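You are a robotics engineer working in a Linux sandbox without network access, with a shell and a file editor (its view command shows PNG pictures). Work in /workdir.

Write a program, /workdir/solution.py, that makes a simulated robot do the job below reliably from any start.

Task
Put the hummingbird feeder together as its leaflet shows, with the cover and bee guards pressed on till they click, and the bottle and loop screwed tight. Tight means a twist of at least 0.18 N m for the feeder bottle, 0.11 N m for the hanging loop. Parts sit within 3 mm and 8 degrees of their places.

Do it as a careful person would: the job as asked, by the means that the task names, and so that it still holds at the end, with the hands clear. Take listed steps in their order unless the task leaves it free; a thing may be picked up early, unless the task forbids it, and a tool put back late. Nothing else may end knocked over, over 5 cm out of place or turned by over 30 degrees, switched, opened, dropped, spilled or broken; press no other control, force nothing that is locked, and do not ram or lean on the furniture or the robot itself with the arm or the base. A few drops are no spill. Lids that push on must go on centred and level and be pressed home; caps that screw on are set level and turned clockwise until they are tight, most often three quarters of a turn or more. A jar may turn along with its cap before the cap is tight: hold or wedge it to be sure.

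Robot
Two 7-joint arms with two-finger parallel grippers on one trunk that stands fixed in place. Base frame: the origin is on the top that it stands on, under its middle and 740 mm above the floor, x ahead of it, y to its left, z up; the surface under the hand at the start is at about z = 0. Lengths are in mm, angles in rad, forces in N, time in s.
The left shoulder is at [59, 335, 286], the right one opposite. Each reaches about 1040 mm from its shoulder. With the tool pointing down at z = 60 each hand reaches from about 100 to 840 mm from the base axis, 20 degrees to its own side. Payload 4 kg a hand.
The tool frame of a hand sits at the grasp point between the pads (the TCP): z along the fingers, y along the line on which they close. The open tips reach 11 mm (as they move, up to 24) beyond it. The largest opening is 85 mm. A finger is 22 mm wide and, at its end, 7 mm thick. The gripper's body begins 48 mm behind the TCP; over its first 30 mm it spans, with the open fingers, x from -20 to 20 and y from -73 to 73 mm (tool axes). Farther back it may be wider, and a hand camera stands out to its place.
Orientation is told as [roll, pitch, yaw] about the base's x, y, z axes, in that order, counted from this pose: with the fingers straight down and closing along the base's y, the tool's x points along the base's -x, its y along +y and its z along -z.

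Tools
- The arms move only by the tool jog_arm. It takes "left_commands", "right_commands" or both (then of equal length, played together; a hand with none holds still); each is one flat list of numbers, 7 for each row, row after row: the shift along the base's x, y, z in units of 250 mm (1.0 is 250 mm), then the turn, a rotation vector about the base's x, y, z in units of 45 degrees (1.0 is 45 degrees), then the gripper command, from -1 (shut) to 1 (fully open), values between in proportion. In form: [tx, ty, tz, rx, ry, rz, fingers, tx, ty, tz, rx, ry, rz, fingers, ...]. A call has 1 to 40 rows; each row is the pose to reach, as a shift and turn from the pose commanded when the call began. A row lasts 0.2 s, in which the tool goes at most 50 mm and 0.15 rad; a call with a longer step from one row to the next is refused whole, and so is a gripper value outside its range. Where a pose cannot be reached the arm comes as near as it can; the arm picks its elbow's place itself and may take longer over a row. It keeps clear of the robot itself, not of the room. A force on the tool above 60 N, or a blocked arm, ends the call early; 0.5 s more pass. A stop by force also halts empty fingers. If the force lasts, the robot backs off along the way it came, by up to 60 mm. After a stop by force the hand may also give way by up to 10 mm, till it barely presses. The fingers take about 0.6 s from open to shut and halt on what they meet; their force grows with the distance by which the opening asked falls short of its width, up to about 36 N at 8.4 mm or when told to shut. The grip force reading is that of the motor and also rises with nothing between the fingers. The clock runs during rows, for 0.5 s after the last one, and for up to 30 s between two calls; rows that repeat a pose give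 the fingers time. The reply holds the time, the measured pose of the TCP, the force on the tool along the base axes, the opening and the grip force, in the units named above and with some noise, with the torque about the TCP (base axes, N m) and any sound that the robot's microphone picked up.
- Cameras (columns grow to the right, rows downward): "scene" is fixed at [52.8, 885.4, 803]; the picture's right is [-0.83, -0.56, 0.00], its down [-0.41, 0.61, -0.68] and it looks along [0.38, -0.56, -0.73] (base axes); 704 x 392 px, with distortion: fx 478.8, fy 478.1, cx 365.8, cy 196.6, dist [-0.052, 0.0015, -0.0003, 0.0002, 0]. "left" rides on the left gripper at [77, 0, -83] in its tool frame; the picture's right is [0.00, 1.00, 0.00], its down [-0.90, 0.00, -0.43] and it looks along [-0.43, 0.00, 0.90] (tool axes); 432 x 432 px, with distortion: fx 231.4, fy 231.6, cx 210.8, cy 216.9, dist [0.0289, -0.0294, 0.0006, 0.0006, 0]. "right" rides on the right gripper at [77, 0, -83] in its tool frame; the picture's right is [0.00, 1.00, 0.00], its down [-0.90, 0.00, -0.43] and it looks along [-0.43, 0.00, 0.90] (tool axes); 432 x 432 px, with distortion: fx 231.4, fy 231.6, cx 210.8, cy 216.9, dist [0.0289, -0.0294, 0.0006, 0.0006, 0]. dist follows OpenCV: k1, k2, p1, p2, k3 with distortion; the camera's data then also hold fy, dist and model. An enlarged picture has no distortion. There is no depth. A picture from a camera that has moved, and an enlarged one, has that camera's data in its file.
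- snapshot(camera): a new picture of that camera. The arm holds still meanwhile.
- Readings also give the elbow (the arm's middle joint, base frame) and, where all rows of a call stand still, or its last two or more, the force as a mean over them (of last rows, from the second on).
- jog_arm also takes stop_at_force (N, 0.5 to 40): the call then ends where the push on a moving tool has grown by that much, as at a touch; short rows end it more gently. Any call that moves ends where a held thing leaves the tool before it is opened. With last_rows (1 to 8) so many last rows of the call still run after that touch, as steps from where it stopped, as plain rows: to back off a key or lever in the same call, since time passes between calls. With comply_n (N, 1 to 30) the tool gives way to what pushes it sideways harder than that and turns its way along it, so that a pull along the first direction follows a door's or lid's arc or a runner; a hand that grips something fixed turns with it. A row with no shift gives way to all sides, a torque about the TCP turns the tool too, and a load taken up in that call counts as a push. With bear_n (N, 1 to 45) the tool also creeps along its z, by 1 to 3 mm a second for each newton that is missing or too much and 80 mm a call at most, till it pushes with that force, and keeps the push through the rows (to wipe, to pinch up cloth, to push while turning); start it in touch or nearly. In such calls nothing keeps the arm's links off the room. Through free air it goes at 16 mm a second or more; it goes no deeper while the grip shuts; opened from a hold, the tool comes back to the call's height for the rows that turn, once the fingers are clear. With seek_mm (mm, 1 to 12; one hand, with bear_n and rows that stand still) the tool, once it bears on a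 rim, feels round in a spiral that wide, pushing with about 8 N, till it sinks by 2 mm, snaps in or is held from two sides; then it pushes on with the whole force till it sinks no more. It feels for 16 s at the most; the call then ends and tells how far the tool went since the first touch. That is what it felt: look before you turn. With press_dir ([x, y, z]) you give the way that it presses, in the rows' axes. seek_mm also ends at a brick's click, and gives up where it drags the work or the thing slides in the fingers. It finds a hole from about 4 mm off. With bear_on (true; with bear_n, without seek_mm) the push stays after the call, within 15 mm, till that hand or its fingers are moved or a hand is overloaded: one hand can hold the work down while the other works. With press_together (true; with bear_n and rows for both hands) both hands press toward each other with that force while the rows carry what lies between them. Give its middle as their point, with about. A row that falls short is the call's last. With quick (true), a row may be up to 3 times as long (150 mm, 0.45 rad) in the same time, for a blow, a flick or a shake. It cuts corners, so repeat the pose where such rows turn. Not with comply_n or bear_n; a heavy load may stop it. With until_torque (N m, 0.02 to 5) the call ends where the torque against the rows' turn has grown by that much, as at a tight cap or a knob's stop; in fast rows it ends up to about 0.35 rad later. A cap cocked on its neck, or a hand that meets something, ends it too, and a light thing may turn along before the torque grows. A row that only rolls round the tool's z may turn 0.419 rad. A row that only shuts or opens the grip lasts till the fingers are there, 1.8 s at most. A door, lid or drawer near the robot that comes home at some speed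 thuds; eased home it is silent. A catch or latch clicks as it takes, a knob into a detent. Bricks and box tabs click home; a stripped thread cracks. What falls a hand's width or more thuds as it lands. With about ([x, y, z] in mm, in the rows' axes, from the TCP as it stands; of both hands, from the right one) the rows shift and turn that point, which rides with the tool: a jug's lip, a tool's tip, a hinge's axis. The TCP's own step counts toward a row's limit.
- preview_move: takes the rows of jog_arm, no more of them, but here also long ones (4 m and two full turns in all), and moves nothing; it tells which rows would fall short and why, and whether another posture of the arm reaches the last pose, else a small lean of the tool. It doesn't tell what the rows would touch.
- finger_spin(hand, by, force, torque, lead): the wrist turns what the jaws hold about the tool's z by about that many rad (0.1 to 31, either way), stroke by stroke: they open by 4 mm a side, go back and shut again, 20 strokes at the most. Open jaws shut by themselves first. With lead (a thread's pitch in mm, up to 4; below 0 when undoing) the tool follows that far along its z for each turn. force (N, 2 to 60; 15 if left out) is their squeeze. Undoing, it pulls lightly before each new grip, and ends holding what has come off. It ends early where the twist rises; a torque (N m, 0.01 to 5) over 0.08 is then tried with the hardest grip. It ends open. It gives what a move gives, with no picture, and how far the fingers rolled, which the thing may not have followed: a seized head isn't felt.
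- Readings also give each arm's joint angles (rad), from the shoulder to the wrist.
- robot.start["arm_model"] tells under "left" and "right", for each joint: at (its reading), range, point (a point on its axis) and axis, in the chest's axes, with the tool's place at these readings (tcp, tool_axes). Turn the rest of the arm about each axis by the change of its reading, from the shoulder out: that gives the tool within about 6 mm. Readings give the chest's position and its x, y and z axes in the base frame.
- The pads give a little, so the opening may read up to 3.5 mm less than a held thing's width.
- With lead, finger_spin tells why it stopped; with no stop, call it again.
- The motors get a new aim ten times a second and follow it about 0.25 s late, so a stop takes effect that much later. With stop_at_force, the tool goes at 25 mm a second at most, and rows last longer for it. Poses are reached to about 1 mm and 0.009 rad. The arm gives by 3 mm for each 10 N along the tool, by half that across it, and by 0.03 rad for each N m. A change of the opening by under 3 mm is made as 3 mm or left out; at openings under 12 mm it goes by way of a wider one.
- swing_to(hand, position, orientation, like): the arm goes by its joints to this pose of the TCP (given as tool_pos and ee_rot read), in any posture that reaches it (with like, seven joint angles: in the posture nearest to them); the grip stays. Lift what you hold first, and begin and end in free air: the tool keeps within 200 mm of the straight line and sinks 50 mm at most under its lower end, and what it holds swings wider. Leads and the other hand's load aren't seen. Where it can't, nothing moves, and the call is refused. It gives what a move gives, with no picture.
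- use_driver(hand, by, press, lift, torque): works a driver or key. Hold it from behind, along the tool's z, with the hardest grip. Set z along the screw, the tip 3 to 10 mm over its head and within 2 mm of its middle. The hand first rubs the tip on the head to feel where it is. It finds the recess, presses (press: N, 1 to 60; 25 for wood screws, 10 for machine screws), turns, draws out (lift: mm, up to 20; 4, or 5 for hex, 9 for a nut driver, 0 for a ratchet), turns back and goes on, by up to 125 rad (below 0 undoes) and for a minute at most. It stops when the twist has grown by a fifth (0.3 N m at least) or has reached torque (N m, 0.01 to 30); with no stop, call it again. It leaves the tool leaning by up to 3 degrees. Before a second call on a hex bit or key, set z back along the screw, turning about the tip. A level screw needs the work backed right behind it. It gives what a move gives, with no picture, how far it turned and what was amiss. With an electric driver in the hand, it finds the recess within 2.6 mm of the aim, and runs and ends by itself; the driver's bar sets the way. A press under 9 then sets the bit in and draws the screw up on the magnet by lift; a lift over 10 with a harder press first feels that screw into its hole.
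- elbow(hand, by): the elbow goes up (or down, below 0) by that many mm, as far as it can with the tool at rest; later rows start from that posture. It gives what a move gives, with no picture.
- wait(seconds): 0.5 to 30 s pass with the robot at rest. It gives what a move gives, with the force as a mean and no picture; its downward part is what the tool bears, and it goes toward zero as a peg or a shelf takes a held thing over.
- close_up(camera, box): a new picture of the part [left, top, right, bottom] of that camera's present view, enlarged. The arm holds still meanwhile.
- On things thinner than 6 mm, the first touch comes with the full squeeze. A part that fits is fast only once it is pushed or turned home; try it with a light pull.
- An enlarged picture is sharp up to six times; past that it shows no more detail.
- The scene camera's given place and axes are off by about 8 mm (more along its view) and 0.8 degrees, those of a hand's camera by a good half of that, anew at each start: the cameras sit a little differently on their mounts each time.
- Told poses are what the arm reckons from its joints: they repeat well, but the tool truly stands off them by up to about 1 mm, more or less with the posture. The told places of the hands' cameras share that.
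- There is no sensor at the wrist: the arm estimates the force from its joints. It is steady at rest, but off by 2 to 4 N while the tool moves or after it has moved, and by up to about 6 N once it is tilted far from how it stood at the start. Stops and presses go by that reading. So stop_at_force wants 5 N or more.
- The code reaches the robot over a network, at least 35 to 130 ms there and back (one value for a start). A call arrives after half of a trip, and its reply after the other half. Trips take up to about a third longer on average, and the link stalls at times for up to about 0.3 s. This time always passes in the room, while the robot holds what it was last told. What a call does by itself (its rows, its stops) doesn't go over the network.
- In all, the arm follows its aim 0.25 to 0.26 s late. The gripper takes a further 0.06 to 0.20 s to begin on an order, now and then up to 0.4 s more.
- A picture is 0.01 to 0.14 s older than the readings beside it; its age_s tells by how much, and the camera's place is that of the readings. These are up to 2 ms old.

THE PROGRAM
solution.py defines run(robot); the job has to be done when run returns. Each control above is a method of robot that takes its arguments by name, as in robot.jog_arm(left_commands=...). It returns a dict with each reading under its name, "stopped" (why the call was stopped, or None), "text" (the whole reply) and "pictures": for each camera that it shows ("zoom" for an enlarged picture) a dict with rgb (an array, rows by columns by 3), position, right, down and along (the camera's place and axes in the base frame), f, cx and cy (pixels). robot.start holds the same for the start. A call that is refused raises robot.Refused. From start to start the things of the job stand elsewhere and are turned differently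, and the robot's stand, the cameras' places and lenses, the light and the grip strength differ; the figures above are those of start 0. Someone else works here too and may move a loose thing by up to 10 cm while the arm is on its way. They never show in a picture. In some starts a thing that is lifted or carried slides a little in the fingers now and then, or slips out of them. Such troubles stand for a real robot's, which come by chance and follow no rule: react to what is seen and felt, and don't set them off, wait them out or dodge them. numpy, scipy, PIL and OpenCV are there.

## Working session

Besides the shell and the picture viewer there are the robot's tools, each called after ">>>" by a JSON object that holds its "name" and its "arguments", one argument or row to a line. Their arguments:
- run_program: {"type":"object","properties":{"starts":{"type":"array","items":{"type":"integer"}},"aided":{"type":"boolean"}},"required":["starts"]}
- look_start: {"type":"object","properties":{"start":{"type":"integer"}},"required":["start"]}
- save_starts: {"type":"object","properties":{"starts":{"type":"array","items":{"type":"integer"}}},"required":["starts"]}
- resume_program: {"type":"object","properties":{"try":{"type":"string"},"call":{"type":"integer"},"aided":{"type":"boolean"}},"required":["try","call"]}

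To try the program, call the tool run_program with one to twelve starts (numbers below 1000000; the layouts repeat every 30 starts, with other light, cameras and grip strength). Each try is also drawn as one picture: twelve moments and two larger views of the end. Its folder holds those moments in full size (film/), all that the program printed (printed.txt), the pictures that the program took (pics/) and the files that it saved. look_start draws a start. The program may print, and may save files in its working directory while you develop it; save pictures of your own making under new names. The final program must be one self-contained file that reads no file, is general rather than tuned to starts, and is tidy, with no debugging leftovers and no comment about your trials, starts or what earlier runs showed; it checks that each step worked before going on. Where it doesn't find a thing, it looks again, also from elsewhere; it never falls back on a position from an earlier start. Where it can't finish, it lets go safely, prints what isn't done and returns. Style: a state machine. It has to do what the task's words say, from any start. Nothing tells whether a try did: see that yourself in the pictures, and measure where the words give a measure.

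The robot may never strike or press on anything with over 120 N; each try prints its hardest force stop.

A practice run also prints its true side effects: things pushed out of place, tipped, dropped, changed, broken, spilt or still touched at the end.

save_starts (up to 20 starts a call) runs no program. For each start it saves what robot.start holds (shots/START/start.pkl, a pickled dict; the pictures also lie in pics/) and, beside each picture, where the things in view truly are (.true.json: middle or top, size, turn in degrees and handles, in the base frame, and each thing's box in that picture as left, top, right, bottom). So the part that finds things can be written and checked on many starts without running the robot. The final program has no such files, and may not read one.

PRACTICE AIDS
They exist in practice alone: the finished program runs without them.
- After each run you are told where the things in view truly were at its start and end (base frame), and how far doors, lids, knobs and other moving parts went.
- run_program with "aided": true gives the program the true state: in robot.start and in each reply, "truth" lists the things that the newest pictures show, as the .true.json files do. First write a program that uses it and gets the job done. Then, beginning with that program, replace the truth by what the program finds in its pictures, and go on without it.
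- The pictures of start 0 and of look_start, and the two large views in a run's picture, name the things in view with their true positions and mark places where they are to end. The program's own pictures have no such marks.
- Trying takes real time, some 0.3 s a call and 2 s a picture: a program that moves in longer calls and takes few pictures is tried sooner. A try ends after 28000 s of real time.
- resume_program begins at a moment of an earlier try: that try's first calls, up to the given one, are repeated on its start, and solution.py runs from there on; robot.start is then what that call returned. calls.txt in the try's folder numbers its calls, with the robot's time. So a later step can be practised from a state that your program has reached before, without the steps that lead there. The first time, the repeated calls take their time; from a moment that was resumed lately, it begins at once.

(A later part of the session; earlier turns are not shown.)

View /workdir/dev/a.png

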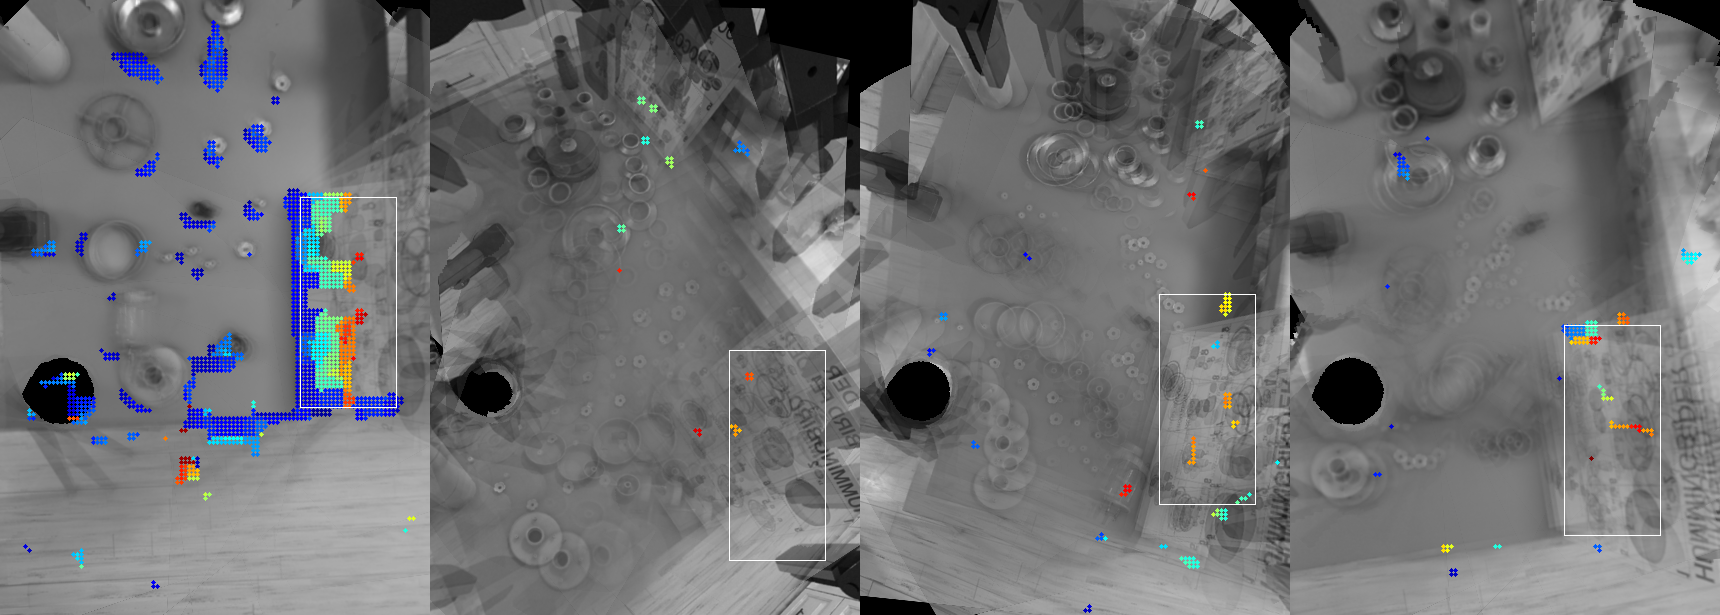

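```bash
cd /workdir; ls -la . src dev runs | head -100; wc -l src/*.py dev/*.py
```

```text
.:
total 52
drwxr-xr-x  8 agent agent  4096 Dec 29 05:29 .
drwxr-xr-x 22 root  root   4096 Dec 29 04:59 ..
drwxr-xr-x  2 agent agent  4096 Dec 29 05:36 dev
drwxr-xr-x  2 agent agent  4096 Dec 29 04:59 pics
drwxr-xr-x 13 agent agent  4096 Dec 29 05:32 runs
drwxr-xr-x 42 agent agent  4096 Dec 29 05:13 shots
-rw-r--r--  1 agent agent 20374 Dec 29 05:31 solution.py
drwxr-xr-x  2 agent agent  4096 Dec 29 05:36 src
drwxr-xr-x  3 agent agent  4096 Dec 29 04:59 start0

dev:
total 14968
drwxr-xr-x 2 agent agent    4096 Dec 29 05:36 .
drwxr-xr-x 8 agent agent    4096 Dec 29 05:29 ..
-rw-r--r-- 1 agent agent 1166209 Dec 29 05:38 a.png
-rw-r--r-- 1 agent agent    2138 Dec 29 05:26 cal.py
-rw-r--r-- 1 agent agent    4893 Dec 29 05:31 e_collect.py
-rw-r--r-- 1 agent agent     827 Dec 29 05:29 e_survey.py
-rw-r--r-- 1 agent agent    2100 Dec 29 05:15 lib0.py
-rw-r--r-- 1 agent agent     661 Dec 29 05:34 load.py
-rw-r--r-- 1 agent agent 3529544 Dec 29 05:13 m0.png
-rw-r--r-- 1 agent agent 3581278 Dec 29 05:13 m1.png
-rw-r--r-- 1 agent agent 3519540 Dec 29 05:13 m2.png
-rw-r--r-- 1 agent agent 3461147 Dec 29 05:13 m3.png
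-rw-r--r-- 1 agent agent    1615 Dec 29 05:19 maps.py
-rw-r--r-- 1 agent agent     790 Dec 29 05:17 mo.py
-rw-r--r-- 1 agent agent     659 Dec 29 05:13 mont.py
-rw-r--r-- 1 agent agent     651 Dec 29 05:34 t1.py
-rw-r--r-- 1 agent agent    1975 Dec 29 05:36 t2.py
-rw-r--r-- 1 agent agent    1035 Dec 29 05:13 tr.py

runs:
total 52
drwxr-xr-x 13 agent agent 4096 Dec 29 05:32 .
drwxr-xr-x  8 agent agent 4096 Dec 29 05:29 ..
drwxr-xr-x  4 agent agent 4096 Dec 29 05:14 003_start13
drwxr-xr-x  4 agent agent 4096 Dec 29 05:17 004_start0
drwxr-xr-x  4 agent agent 4096 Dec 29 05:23 005_start27
drwxr-xr-x  4 agent agent 4096 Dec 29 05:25 006_start27
drwxr-xr-x  4 agent agent 4096 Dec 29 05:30 007_start18
drwxr-xr-x  4 agent agent 4096 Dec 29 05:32 008_start11
drwxr-xr-x  4 agent agent 4096 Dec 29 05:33 008_start13
drwxr-xr-x  4 agent agent 4096 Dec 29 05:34 008_start18
drwxr-xr-x  4 agent agent 4096 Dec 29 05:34 008_start27
drwxr-xr-x  4 agent agent 4096 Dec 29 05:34 008_start5
drwxr-xr-x  4 agent agent 4096 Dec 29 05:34 008_start8

src:
total 48
drwxr-xr-x 2 agent agent 4096 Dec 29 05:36 .
drwxr-xr-x 8 agent agent 4096 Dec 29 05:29 ..
-rw-r--r-- 1 agent agent 2457 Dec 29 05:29 a_head.py
-rw-r--r-- 1 agent agent 7117 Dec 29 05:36 b_arm.py
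-rw-r--r-- 1 agent agent 5011 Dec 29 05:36 c_view.py
-rw-r--r-- 1 agent agent 4138 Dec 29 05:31 d_parts.py
-rw-r--r-- 1 agent agent 8541 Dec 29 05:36 e_overview.py
  101 src/a_head.py
  158 src/b_arm.py
   97 src/c_view.py
   99 src/d_parts.py
  157 src/e_overview.py
   39 dev/cal.py
   73 dev/e_collect.py
   16 dev/e_survey.py
   39 dev/lib0.py
   13 dev/load.py
   28 dev/maps.py
   14 dev/mo.py
   12 dev/mont.py
   10 dev/t1.py
   33 dev/t2.py
   19 dev/tr.py
  908 total
```

```bash
cd /workdir; cat src/a_head.py src/b_arm.py
```

```text
"""Puts the hummingbird feeder together in the order of its leaflet.

The left hand does the work, guided by its own camera; the right one is parked.
Lengths are in mm, angles in rad, forces in N.
"""
import math
from dataclasses import dataclass, field, replace

import cv2
import numpy as np
from scipy import ndimage, optimize
from scipy.spatial.transform import Rotation

PI, TAU = math.pi, math.tau
UP = np.array([0.0, 0.0, 1.0])


class Trouble(Exception):
    """A step did not work as planned; it may be tried again."""


# --------------------------------------------------------------------------- geometry

def wrap(angle, period=TAU):
    return (angle + period / 2) % period - period / 2


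def norm(v):
    return float(np.linalg.norm(v))


def heading(angle):
    return np.array([math.cos(angle), math.sin(angle), 0.0])


def turn_z(a):
    c, s = math.cos(a), math.sin(a)
    return np.array([[c, -s, 0], [s, c, 0], [0, 0, 1.0]])


def turn_y(a):
    c, s = math.cos(a), math.sin(a)
    return np.array([[c, 0, s], [0, 1.0, 0], [-s, 0, c]])


def rotation(vector):
    return Rotation.from_rotvec(vector).as_matrix()


def rotation_vector(matrix):
    return Rotation.from_matrix(matrix).as_rotvec()


def circle(radius, z, count=72):
    a = np.arange(count) * TAU / count
    return np.c_[radius * np.cos(a), radius * np.sin(a), np.full(count, float(z))]


@dataclass
class Frame:
    """A place and three axes (the columns of R)."""
    p: np.ndarray
    R: np.ndarray

    def __matmul__(self, other):
        return Frame(self.p + self.R @ other.p, self.R @ other.R)

    def inverse(self):
        return Frame(-self.R.T @ self.p, self.R.T)

    def apply(self, points):
        return self.p + np.asarray(points, float) @ self.R.T

    def moved(self, shift):
        return Frame(self.p + shift, self.R)

    def back(self, distance):
        return self.moved(-distance * self.R[:, 2])

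    @property
    def yaw(self):
        return math.atan2(-self.R[0, 1], self.R[1, 1])

    @property
    def lean(self):
        """For a tool: how far it is tipped about its closing line; above 0 its camera goes up."""
        z = turn_z(-self.yaw) @ self.R[:, 2]
        return math.atan2(-z[0], -z[2])


FINGERS_DOWN = np.diag([-1.0, 1.0, -1.0])


def tool_pose(p, yaw, lean=0.0):
    return Frame(np.array(p, float), turn_z(yaw) @ turn_y(lean) @ FINGERS_DOWN)


def upright(p, yaw=0.0):
    return Frame(np.array(p, float), turn_z(yaw))


# --------------------------------------------------------------------------- the arm

UPPER_ARM, FOREARM, WRIST_TO_TCP = 421.0, 314.0, 310.0
FULL_OPENING = 85.0
ROW_SHIFT, ROW_TURN, MAX_ROWS = 45.0, 0.14, 40
CAMERA_MOUNT = Frame(np.array([76.9, 0.0, -82.7]),
                     np.array([[0.0, -0.9028, -0.4300], [1.0, 0.0, 0.0], [0.0, -0.4300, 0.9028]]))


def tip_reach(gap):
    """How far the fingertips stand beyond the TCP at this opening."""
    return math.sqrt(57.14 ** 2 - (gap / 2 - 4.9) ** 2) - 32.65


def hand_balls(gap):
    """Balls (x, y, z, radius) in the tool frame that cover the hand."""
    tip, half = tip_reach(gap), gap / 2
    balls = [(0, 0, -70, 23), (-46, 0, -92, 20), (82, 0, -94, 21), (55, 0, -110, 12),
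             (55, -28, -140, 22), (55, 28, -140, 22)]
    balls += [(0, 0, -z, 43) for z in range(112, 330, 35)]
    for side in (-1, 1):
        balls += [(x, side * (half + 4), tip - 4, 4) for x in (-7, 0, 7)]
        balls += [(x, side * (half + 5), tip - z, 6) for x in (-5.5, 5.5) for z in (12, 22, 31)]
        balls += [(0, side * (half + 15), tip - 46, 17), (0, side * (0.6 * half + 32), tip / 2 - 58, 19),
                  (0, side * (0.2 * half + 46), -76, 19), (0, side * (0.5 * half + 10), tip / 2 - 52, 18)]
    return np.array(balls, float)


def line(start, goal, step=ROW_SHIFT, turn_step=ROW_TURN):
    """Poses on the straight way from start (left out) to goal."""
    shift, turn = goal.p - start.p, rotation_vector(goal.R @ start.R.T)
    n = max(1, math.ceil(max(norm(shift) / step, norm(turn) / turn_step)))
    return [Frame(start.p + shift * k / n, rotation(turn * k / n) @ start.R) for k in range(1, n + 1)]


class Arm:
    """One arm: readings, rows of motion and what it can reach."""

    def __init__(self, robot, side):
        self.robot, self.side, self.reply = robot, side, robot.start
        joints = robot.start["arm_model"][side]["point"]
        self.shoulder = np.array([*joints[0][:2], joints[1][2]]) + robot.start["chest position"]
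        self.aim = self.pose
        self.asked = FULL_OPENING

    def read(self, name):
        return self.reply[f"{self.side}_{name}"]

    @property
    def pose(self):
        turn = Rotation.from_euler("xyz", self.read("ee_rot")).as_matrix()
        return Frame(np.array(self.read("tool_pos"), float), turn @ FINGERS_DOWN)

    @property
    def gap(self):
        return self.read("finger_gap")

    def rows(self, path, origin):
        grip = min(1.0, max(-1.0, 2 * self.asked / FULL_OPENING - 1))
        flat = []
        for pose in path:
            flat += [*((pose.p - origin.p) / 250), *(rotation_vector(pose.R @ origin.R.T) / (PI / 4)), grip]
        return {f"{self.side}_commands": [float(v) for v in flat]}

    def follow(self, path, **options):
        """Runs the poses as rows; tells why the robot stopped early, or None."""
        for first in range(0, len(path), MAX_ROWS):
            part = path[first:first + MAX_ROWS]
            self.reply = self.robot.jog_arm(**self.rows(part, self.aim), **options)
            self.aim, pose = part[-1], self.pose
            if (self.reply["stopped"] or norm(pose.p - self.aim.p) > 1.5
                    or norm(rotation_vector(pose.R @ self.aim.R.T)) > 0.012):
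                self.aim = pose
            if self.reply["stopped"] or norm(pose.p - part[-1].p) > 25:
                return self.reply["stopped"] or "fell short"
        return None

    def go(self, goal, step=ROW_SHIFT, rest=0, **options):
        return self.follow(line(self.aim, goal, step) + [goal] * rest, **options)

    def shift(self, by, step=ROW_SHIFT, **options):
        return self.go(self.aim.moved(np.array(by, float)), step, **options)

    def fingers(self, gap):
        self.asked = gap
        self.follow([self.aim] * 3)
        return self.gap

    def reaches(self, path):
        """Asks the robot whether it can follow the path."""
        stride = math.ceil(len(path) / MAX_ROWS)
        reply = self.robot.preview_move(**self.rows(path[::-1][::stride][::-1], self.aim))
        return "short" not in reply["text"]

    def raise_elbow(self):
        """Turns the elbow back up when it has drifted to a side."""
        wrist = self.pose.back(WRIST_TO_TCP).p - self.shoulder
        side = np.cross(UP, wrist)
        if abs((self.read("elbow") - self.shoulder) @ side) > 130 * norm(side):
            self.reply = self.robot.elbow(hand=self.side, by=300)
            self.aim = self.pose

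    def polar(self, pose):
        """Distance and bearing from the shoulder, height, yaw against that bearing, lean."""
        x, y, _ = pose.p - self.shoulder
        bearing = math.atan2(y, x)
        return np.array([math.hypot(x, y), bearing, pose.p[2], (pose.yaw - bearing) % TAU - TAU, pose.lean])

    def polar_now(self):
        """The present polar pose, its yaw on the side of the wrist's dead zone that the wrist is on."""
        now, roll = self.polar(self.aim), self.read("joint angles")[6]
        if roll < -1.0 and now[3] < -1.5 * PI:
            now[3] += TAU
        if roll > 1.0 and now[3] > -0.5 * PI:
            now[3] -= TAU
        return now

    def from_polar(self, polar):
        distance, bearing, z, twist, lean = polar
        x, y, _ = self.shoulder + distance * heading(bearing)
        return tool_pose([x, y, z], bearing + twist, lean)

    def arc(self, corners):
        """A path round the shoulder through polar poses, with a halt at each."""
        path = []
        for a, b in zip(corners, corners[1:]):
            d = np.abs(b - a)
            length = math.hypot(d[0], d[1] * max(a[0], b[0]), d[2])
            turn = math.hypot(b[1] + b[3] - a[1] - a[3], d[4])
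            if length > 0.5 or turn > 0.005:
                n = math.ceil(max(length / ROW_SHIFT, turn / ROW_TURN))
                path += [self.from_polar(a + (b - a) * k / n) for k in [*range(1, n + 1), n]]
        return path or [self.from_polar(corners[-1])]

    def strain(self, pose):
        """0 for an easy pose, more toward the joints' ends, infinite out of reach."""
        wrist = pose.back(WRIST_TO_TCP).p - self.shoulder
        span = norm(wrist)
        if not 252 < span < 722:
            return math.inf
        bearing = math.atan2(wrist[1], wrist[0])
        rise = math.asin(wrist[2] / span) + math.acos(
            (UPPER_ARM ** 2 + span ** 2 - FOREARM ** 2) / (2 * UPPER_ARM * span))
        forearm = (wrist - UPPER_ARM * (math.cos(rise) * heading(bearing) + math.sin(rise) * UP)) / FOREARM
        bend = math.acos(min(1.0, forearm @ pose.R[:, 2]))
        side = heading(bearing + PI / 2)
        hinge = np.cross(forearm, pose.R[:, 2]) + 0.1 * side
        hinge /= norm(hinge)
        swing = math.acos(np.clip(hinge @ side, -1, 1))
        roll = math.acos(np.clip(-hinge @ pose.R[:, 1], -1, 1))
        twist = abs(self.polar(pose)[3] + PI)
        if bend > 1.95:
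            return math.inf
        over = [(285 - span) / 40, (span - 680) / 40, (bend - 1.6) / 0.3, (swing - 1.3) / 0.8,
                (roll - 2.4) / 0.5, (twist - 2.4) / 0.6]
        return sum(max(0.0, v) ** 2 for v in over)
```

```bash
cd /workdir; cat src/c_view.py src/d_parts.py src/e_overview.py
```

```text
# --------------------------------------------------------------------------- pictures

class View:
    """A picture without distortion and the place of its camera."""

    def __init__(self, picture, mount_error, gap=FULL_OPENING):
        self.gap = gap
        self.rgb = np.ascontiguousarray(picture["rgb"])
        self.f, self.centre = picture["f"], np.array([picture["cx"], picture["cy"]]) - 0.5
        if "dist" in picture:
            lens = [[self.f, 0, self.centre[0]], [0, picture["fy"], self.centre[1]], [0, 0, 1]]
            ideal = [[self.f, 0, self.centre[0]], [0, self.f, self.centre[1]], [0, 0, 1]]
            maps = cv2.initUndistortRectifyMap(np.array(lens), np.array(picture["dist"], float), None,
                                               np.array(ideal), self.rgb.shape[1::-1], cv2.CV_32FC1)
            self.rgb = cv2.remap(self.rgb, *maps, cv2.INTER_CUBIC, borderMode=cv2.BORDER_REPLICATE)
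        axes = np.c_[picture["right"], picture["down"], picture["along"]]
        self.told = Frame(np.array(picture["position"], float), axes)
        self.tool = self.told @ CAMERA_MOUNT.inverse()
        self.camera = self.told @ mount_error

    def project(self, points):
        local = (np.asarray(points, float) - self.camera.p) @ self.camera.R
        return self.centre + self.f * local[..., :2] / np.maximum(local[..., 2:], 1e-3)

    def on_level(self, pixels, z):
        """The points at height z that these pixels show."""
        flat = (np.asarray(pixels, float) - self.centre) / self.f
        rays = np.concatenate([flat, np.ones_like(flat[..., :1])], -1) @ self.camera.R.T
        return self.camera.p + rays * (np.asarray(z)[..., None] - self.camera.p[2]) / rays[..., 2:]

    def scale(self, point):
        """Pixels per mm at a point."""
        return self.f / ((point - self.camera.p) @ self.camera.R[:, 2])

    def behind(self, centres, radii):
        """A mask of the pixels that balls in the base frame hide."""
        rows, cols = np.mgrid[1:self.rgb.shape[0]:3, 1:self.rgb.shape[1]:3]
        rays = np.dstack([cols - self.centre[0], rows - self.centre[1], np.full(rows.shape, self.f)])
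        rays /= np.linalg.norm(rays, axis=2, keepdims=True)
        local = (centres - self.camera.p) @ self.camera.R
        limit = (local ** 2).sum(1) - radii ** 2
        hidden = (rays @ local[limit > 0].T > np.sqrt(limit[limit > 0])).any(2)
        return cv2.resize(hidden.astype(np.uint8), self.rgb.shape[1::-1], interpolation=cv2.INTER_NEAREST) > 0

    def behind_hand(self, margin):
        balls = hand_balls(self.gap)
        balls = balls[(balls[:, 0] < 50) & (balls[:, 2] > -120)]
        return self.behind(self.tool.apply(balls[:, :3]), balls[:, 3] + margin)

    def level_map(self, z):
        """The homography from x and y on a level to pixels."""
        lens = np.array([[self.f, 0, self.centre[0]], [0, self.f, self.centre[1]], [0, 0, 1]])
        return lens @ self.camera.R.T @ np.c_[[1, 0, 0], [0, 1, 0], z * UP - self.camera.p]


def ramp(value, low, high):
    return np.clip((value - low) / (high - low), 0, 1)


def sample(image, pixels):
    """Values of an image between its pixels; NaN outside."""
    pixels = np.asarray(pixels, np.float32)
    grid = pixels.reshape(-1, pixels.shape[-2], 2)
    values = cv2.remap(image, grid, None, cv2.INTER_LINEAR, borderMode=cv2.BORDER_CONSTANT,
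                       borderValue=(math.nan,) * 4)
    return values.reshape(pixels.shape[:-1] + image.shape[2:])


def table_colour(views):
    """The colour cast of the grey table, as gains that make it neutral."""
    pixels = np.vstack([view.rgb[:240:4, ::4].reshape(-1, 3) for view in views]).astype(float) + 1
    tint = pixels / pixels.mean(1, keepdims=True)
    grey = tint[(np.ptp(tint, axis=1) < 0.36) & (pixels.mean(1) > 50) & (pixels.max(1) < 245)]
    centre = np.median(grey, 0)
    for spread in (0.10, 0.07, 0.05):
        centre = np.median(grey[np.abs(grey - centre).max(1) < spread], 0)
    return (1 / centre).astype(np.float32)


def colour_maps(view, gains, per_mm):
    """For each colour of the kit, how much each pixel is of it (0 to 1)."""
    rgb = cv2.GaussianBlur(view.rgb.astype(np.float32) * gains, (0, 0), 0.6) + 4
    hue, saturation, value = cv2.split(cv2.cvtColor(rgb, cv2.COLOR_RGB2HSV))
    small = cv2.resize(np.clip(rgb.mean(2), 0, 255).astype(np.uint8), None, fx=0.25 / per_mm, fy=0.25 / per_mm,
                       interpolation=cv2.INTER_AREA)
    around = cv2.resize(cv2.medianBlur(small, 17), value.shape[::-1]).astype(np.float32) + 1

    def tint(middle, width, least):
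        return ramp(np.abs(wrap(hue - middle, 360)), width + 8, width) * ramp(saturation, least, least + 0.15)

    plain = ramp(saturation, 0.34, 0.22)
    return {"red": tint(0, 12, 0.2), "yellow": tint(47, 8, 0.4), "green": tint(130, 25, 0.16),
            "blue": tint(218, 16, 0.35), "grey": plain,
            "white": plain * ramp(rgb.mean(2) / around, 1.06, 1.3),
            "black": ramp(value / around, 0.72, 0.5)}


# --------------------------------------------------------------------------- the parts

PORT_CIRCLE = 39.0


@dataclass(frozen=True)
class Kind:
    """A sort of part. Its own frame has z along its axis and the origin in the middle of its foot."""
    name: str
    count: int
    radius: float
    height: float
    bulk: tuple            # discs (radius, from z, to z) that cover it
    width: float           # where the fingers take it, with their tips at grip_z
    grip_z: float
    opening: float
    period: float = 0.0    # the turn after which it looks the same; 0 for a round part
    lying_z: float = 0.0   # the height of its axis when it lies on its side


BASIN = Kind("basin", 1, 55, 24, ((55, 0, 24),), 3, 12, 24)
COVER = Kind("cover", 1, 59, 33, ((59, 0, 13), (20, 13, 33)), 40, 17, 54, PI / 2)
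PERCH = Kind("perch ring", 1, 74.5, 24, ((74.5, 0, 24),), 48, 16, 62, PI / 2)
FLOWER = Kind("flower", 4, 15, 10, ((15, 0, 10),), 28, 4, 44, TAU / 5)
GUARD = Kind("bee guard", 4, 7.5, 14, ((7.5, 0, 14),), 15, 5, 31, lying_z=7.5)
BOTTLE = Kind("bottle", 1, 28, 145, ((28, 0, 117), (4, 117, 145)), 56, 86, 76, lying_z=28)
MOAT = Kind("ant moat", 1, 27, 22, ((27, 0, 22),), 53, 7, 70)
LOOP = Kind("hanging loop", 1, 15, 43, ((10, 0, 17), (14, 17, 43)), 5, 20, 24, PI, lying_z=10)
KINDS = (BASIN, COVER, PERCH, FLOWER, GUARD, BOTTLE, MOAT, LOOP)


def lying(kind, middle, bearing):
    """The frame of a part on its side, its top toward the bearing."""
    axis = heading(bearing)
    foot = np.array([middle[0], middle[1], kind.lying_z]) - axis * kind.height / 2
    return Frame(foot, np.c_[-UP, heading(bearing + PI / 2), axis])


@dataclass(eq=False)
class Part:
    kind: Kind
    frame: Frame
    mounted: bool = False

    @property
    def middle(self):
        return self.frame.apply([0, 0, self.kind.height / 2])

    @property
    def stands(self):
        return self.frame.R[2, 2] > 0.7

    @property
    def bearing(self):
        """Where the top of a lying part points."""
        return math.atan2(self.frame.R[1, 2], self.frame.R[0, 2])

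    def balls(self):
        """Balls (x, y, z, radius) in its own frame that cover it."""
        balls = []
        for radius, low, high in self.kind.bulk:
            size = min(radius, (high - low) / 2)
            for z in np.linspace(low + size, high - size, math.ceil((high - low) / size) - 1):
                ring = circle(radius - size, z, 1 if radius == size else math.ceil(4 * (radius - size) / size) + 4)
                balls += [(*c, size) for c in ring]
        return np.array(balls)

    def columns(self):
        """Upright columns (x, y, radius, top) that cover it where it is."""
        if self.stands:
            return np.array([(*self.frame.p[:2], r, self.frame.p[2] + top) for r, _, top in self.kind.bulk])
        balls = self.balls()
        centres = self.frame.apply(balls[:, :3])
        return np.c_[centres[:, :2], balls[:, 3], centres[:, 2] + balls[:, 3]]


def clearance(poses, balls, columns):
    """For each pose, the least distance between balls that ride on the tool and upright columns."""
    places = np.array([pose.apply(balls[:, :3]) for pose in poses])
    least = np.full(len(poses), 60.0)
    for k, centres in enumerate(places):
        low, high = centres[:, :2].min(0) - 105, centres[:, :2].max(0) + 105
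        near = columns[np.all((columns[:, :2] + columns[:, 2:3] > low)
                              & (columns[:, :2] - columns[:, 2:3] < high), 1)]
        if len(near):
            aside = np.hypot(centres[:, :1] - near[:, 0], centres[:, 1:2] - near[:, 1]) - near[:, 2]
            above = centres[:, 2:] - near[:, 3]
            apart = np.hypot(np.maximum(aside, 0), np.maximum(above, 0)) - balls[:, 3:]
            least[k] = min(least[k], apart.min())
    return least


def grip_pose(point, tips_z, width, yaw, lean):
    """The tool pose whose axis runs through the point, with the lowest corner of the tips at tips_z."""
    pose = tool_pose(point, yaw, lean)
    height = tips_z + 9 * abs(math.sin(lean)) + tip_reach(width) * math.cos(lean)
    return pose.back((height - point[2]) / math.cos(lean))


# --------------------------------------------------------------------------- finding things from above

CELL = 2.0


def stencil(kind):
    """Level, colour and zones (weight, test of x and y) by which a kind shows from above."""
    def ring(low, high, x0=0.0):
        return lambda x, y: (np.hypot(x - x0, y) >= low) & (np.hypot(x - x0, y) <= high)

    def box(low, high, half):
        return lambda x, y: (x >= low) & (x <= high) & (np.abs(y) <= half)

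    return {
        BASIN: (22, "red", [(1, ring(40, 52)), (-1, ring(63, 69))]),
        COVER: (11, "red", [(1, ring(44, 56)), (-1, ring(66, 72))]),
        PERCH: (4, "green", [(1.5, ring(70, 74)), (-0.75, ring(58, 64)), (-0.75, ring(80, 86))]),
        FLOWER: (8, "white", [(1, ring(6.5, 12)), (-0.2, ring(0, 2.5)), (-1, ring(19, 25))]),
        GUARD: (8, "yellow", [(1, ring(0, 5.5)), (-2, ring(14, 20))]),
        MOAT: (16, "blue", [(1, ring(0, 23)), (-1, ring(36, 42))]),
        BOTTLE: (28, "red", [(0.5, box(-69, -56, 21)), (0.5, box(41, 44, 17)), (-1, box(-36, 22, 22)),
                             (-0.2, box(56, 66, 20))]),
        LOOP: (10, "black", [(0.6, box(-20, -6, 8)), (0.6, ring(9, 13, 7.5)), (-1, ring(27, 32))]),
    }[kind]


class Overview:
    """Wide pictures laid onto the table top, where stencils find the parts."""

    def __init__(self, views, gains, low, high, room):
        self.low, self.size = np.array(low, float), np.ceil(np.subtract(high, low) / CELL).astype(int)
        self.views = []
        for view in views:
            maps = colour_maps(view, gains, view.f / view.camera.p[2])
            maps["value"] = view.rgb.max(2).astype(np.float32)
            hidden = view.behind_hand(3)
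            for x, y, radius, top in room:
                ends = np.array([[x, y, 0], [x, y, top]])
                if (ends[1] - view.camera.p) @ view.camera.R[:, 2] > 20:
                    a, b = np.clip(view.project(ends), -3000, 3000).astype(int)
                    cv2.line(hidden.view(np.uint8), a, b, 1, max(1, round(2 * radius * view.f / norm(ends[1] - view.camera.p))))
            self.views.append((view, maps, (~hidden).astype(np.float32)))

    def layer(self, colour, z):
        """The mean of a colour map over the views, and which cells any of them shows."""
        total = weight = 0
        to_mm = np.array([[CELL, 0, self.low[0]], [0, CELL, self.low[1]], [0, 0, 1]])
        x, y = np.meshgrid(*(self.low[k] + CELL * np.arange(self.size[k], dtype=np.float32) for k in (0, 1)))
        for view, maps, shown in self.views:
            value, seen = (cv2.warpPerspective(image, view.level_map(z) @ to_mm, self.size,
                                               flags=cv2.INTER_LINEAR | cv2.WARP_INVERSE_MAP)
                           for image in (maps[colour], shown))
            slant = np.hypot(x - view.camera.p[0], y - view.camera.p[1]) / (view.camera.p[2] - z)
            seen = seen * (slant < 1.25) / (0.3 + slant ** 2) ** 2
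            total, weight = total + value * seen, weight + seen
        return (total / (weight + 1e-6)).astype(np.float32), (weight > 0.05).astype(np.float32)

    def mean_round(self, layer, point, low, high):
        values, seen = layer
        spots = np.vstack([circle(r, 0, 16)[:, :2] for r in np.linspace(low, high, 3)]) + point[:2]
        cells = (spots - self.low) / CELL
        shown = np.nan_to_num(sample(seen, cells))
        return np.nansum(sample(values, cells) * shown) / (shown.sum() + 1e-6)

    def shows(self, part):
        return self.mean_round((self.layer("grey", 10)[1], np.ones(self.size[::-1], np.float32)),
                               part.middle, 0, part.kind.radius) > 0.9

    def find(self, kind, least=0.45):
        """Likely parts of a kind as (score, part), the best first."""
        z, colour, zones = stencil(kind)
        values, seen = self.layer(colour, z)
        x, y = np.meshgrid(*[np.arange(-44, 45) * CELL] * 2)
        bearings = np.arange(30) * TAU / 30 if kind in (BOTTLE, LOOP) else [0.0]
        scores = np.zeros((len(bearings), *values.shape), np.float32)
        for score, bearing in zip(scores, bearings):
            c, s = math.cos(bearing), math.sin(bearing)
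            for weight, zone in zones:
                kernel = zone(c * x + s * y, c * y - s * x).astype(np.float32)
                edge = min(np.nonzero(kernel + kernel.T + kernel[::-1] + kernel.T[::-1])[0])
                kernel = kernel[edge:89 - edge, edge:89 - edge] / kernel.sum()
                share = cv2.filter2D(seen, -1, kernel, borderType=cv2.BORDER_CONSTANT)
                score += weight * cv2.filter2D(values * seen, -1, kernel, borderType=cv2.BORDER_CONSTANT) \
                    / np.maximum(share, 0.6)
        best, found = scores.max(0), []
        grey, value = self.layer("grey", 0), self.layer("value", 24)
        while best.max() > least and len(found) < 12:
            row, col = np.unravel_index(best.argmax(), best.shape)
            middle, score = self.low + CELL * np.array([col, row]), float(best[row, col])
            cv2.circle(best, (int(col), int(row)), round((kind.radius + 8) / CELL), 0, -1)
            if kind in (BOTTLE, LOOP):
                frame = lying(kind, middle, bearings[scores[:, row, col].argmax()])
            else:
                frame = upright([*middle, 0])
            reach = max(kind.radius, kind.height / 2)
            score *= ramp(self.mean_round(grey, middle, reach + 10, reach + 22), 0.2, 0.6)
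            if kind in (BASIN, COVER):
                hole = ramp(self.mean_round(value, middle, 0, 9) / (self.mean_round(value, middle, 22, 40) + 1), 0.9, 0.7)
                score *= hole if kind is COVER else 1 - hole
            found.append((float(score), Part(kind, frame)))
        return sorted((hit for hit in found if hit[0] > least), key=lambda hit: -hit[0])


def stereo_points(view, others):
    """Points on edges that the view and its neighbours agree about, by a sweep of levels."""
    def grey(v):
        return cv2.GaussianBlur(v.rgb.astype(np.float32) @ np.float32([0.2, 0.4, 0.4]), (0, 0), 0.7)

    def mean(image):
        return cv2.blur(image, (7, 7))

    own, size = grey(view), view.rgb.shape[1::-1]
    own_mean = mean(own)
    spread = np.sqrt(np.maximum(mean(own * own) - own_mean ** 2, 0))
    hand = view.behind_hand(6)
    images = [grey(other) for other in others]
    for image in images:
        image[hand] = 0
    levels = view.camera.p[2] - 1 / np.linspace(1 / 1300, 1 / 140, 170)
    match = np.empty((len(levels), *own.shape), np.float32)
    for k, z in enumerate(levels):
        both = []
        for other, image in zip(others, images):
            seen = cv2.warpPerspective(image, other.level_map(z) @ np.linalg.inv(view.level_map(z)), size,
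                                       flags=cv2.INTER_LINEAR | cv2.WARP_INVERSE_MAP)
            seen_mean = mean(seen)
            both.append(2 * (mean(own * seen) - own_mean * seen_mean)
                        / (spread ** 2 + mean(seen * seen) - seen_mean ** 2 + 2))
        match[k] = np.min(both, 0)
    edge = np.abs(own - own_mean) > 2.5
    rows, cols = np.nonzero((match.max(0) > 0.72) & (spread > 4) & edge & ~hand)
    curves = match[:, rows, cols]
    peak = curves.argmax(0)
    rival = np.where(np.abs(np.arange(len(levels))[:, None] - peak) > 4, curves, 0).max(0)
    sure = rival < curves.max(0) - 0.15
    return view.on_level(np.c_[cols, rows][sure], levels[peak[sure]])


def room_columns(clouds, parts):
    """Upright columns (x, y, radius, top) for whatever stands on the table and is no part."""
    cell, low, shape = 8.0, np.array([-150.0, -650.0, 0.0]), (130, 190, 44)
    own = np.vstack([part.columns() for part in parts])
    votes, hits = np.zeros(shape, np.int8), np.zeros(shape, bool)
    for points in clouds:
        apart = np.hypot(points[:, :1] - own[:, 0], points[:, 1:2] - own[:, 1]) - own[:, 2]
        points = points[~((apart < 13) & (points[:, 2:] < own[:, 3] + 25)).any(1) & (points[:, 2] > 7)]
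        index = np.floor((points - low) / cell).astype(int)
        counts = np.zeros(shape, np.float32)
        np.add.at(counts, tuple(index[np.all((index >= 0) & (index < shape), 1)].T), 1)
        hits |= counts > 0
        votes += ndimage.uniform_filter(counts, 3) * 27 > 2.5
    tops = (hits & (votes >= 2)) * (np.arange(shape[2]) + 1) * cell
    tops = ndimage.grey_closing(tops.max(2), size=(5, 5))
    i, j = np.nonzero(tops)
    return np.c_[low[0] + (i + 0.5) * cell, low[1] + (j + 0.5) * cell, np.full(len(i), cell / 2), tops[i, j]]
```

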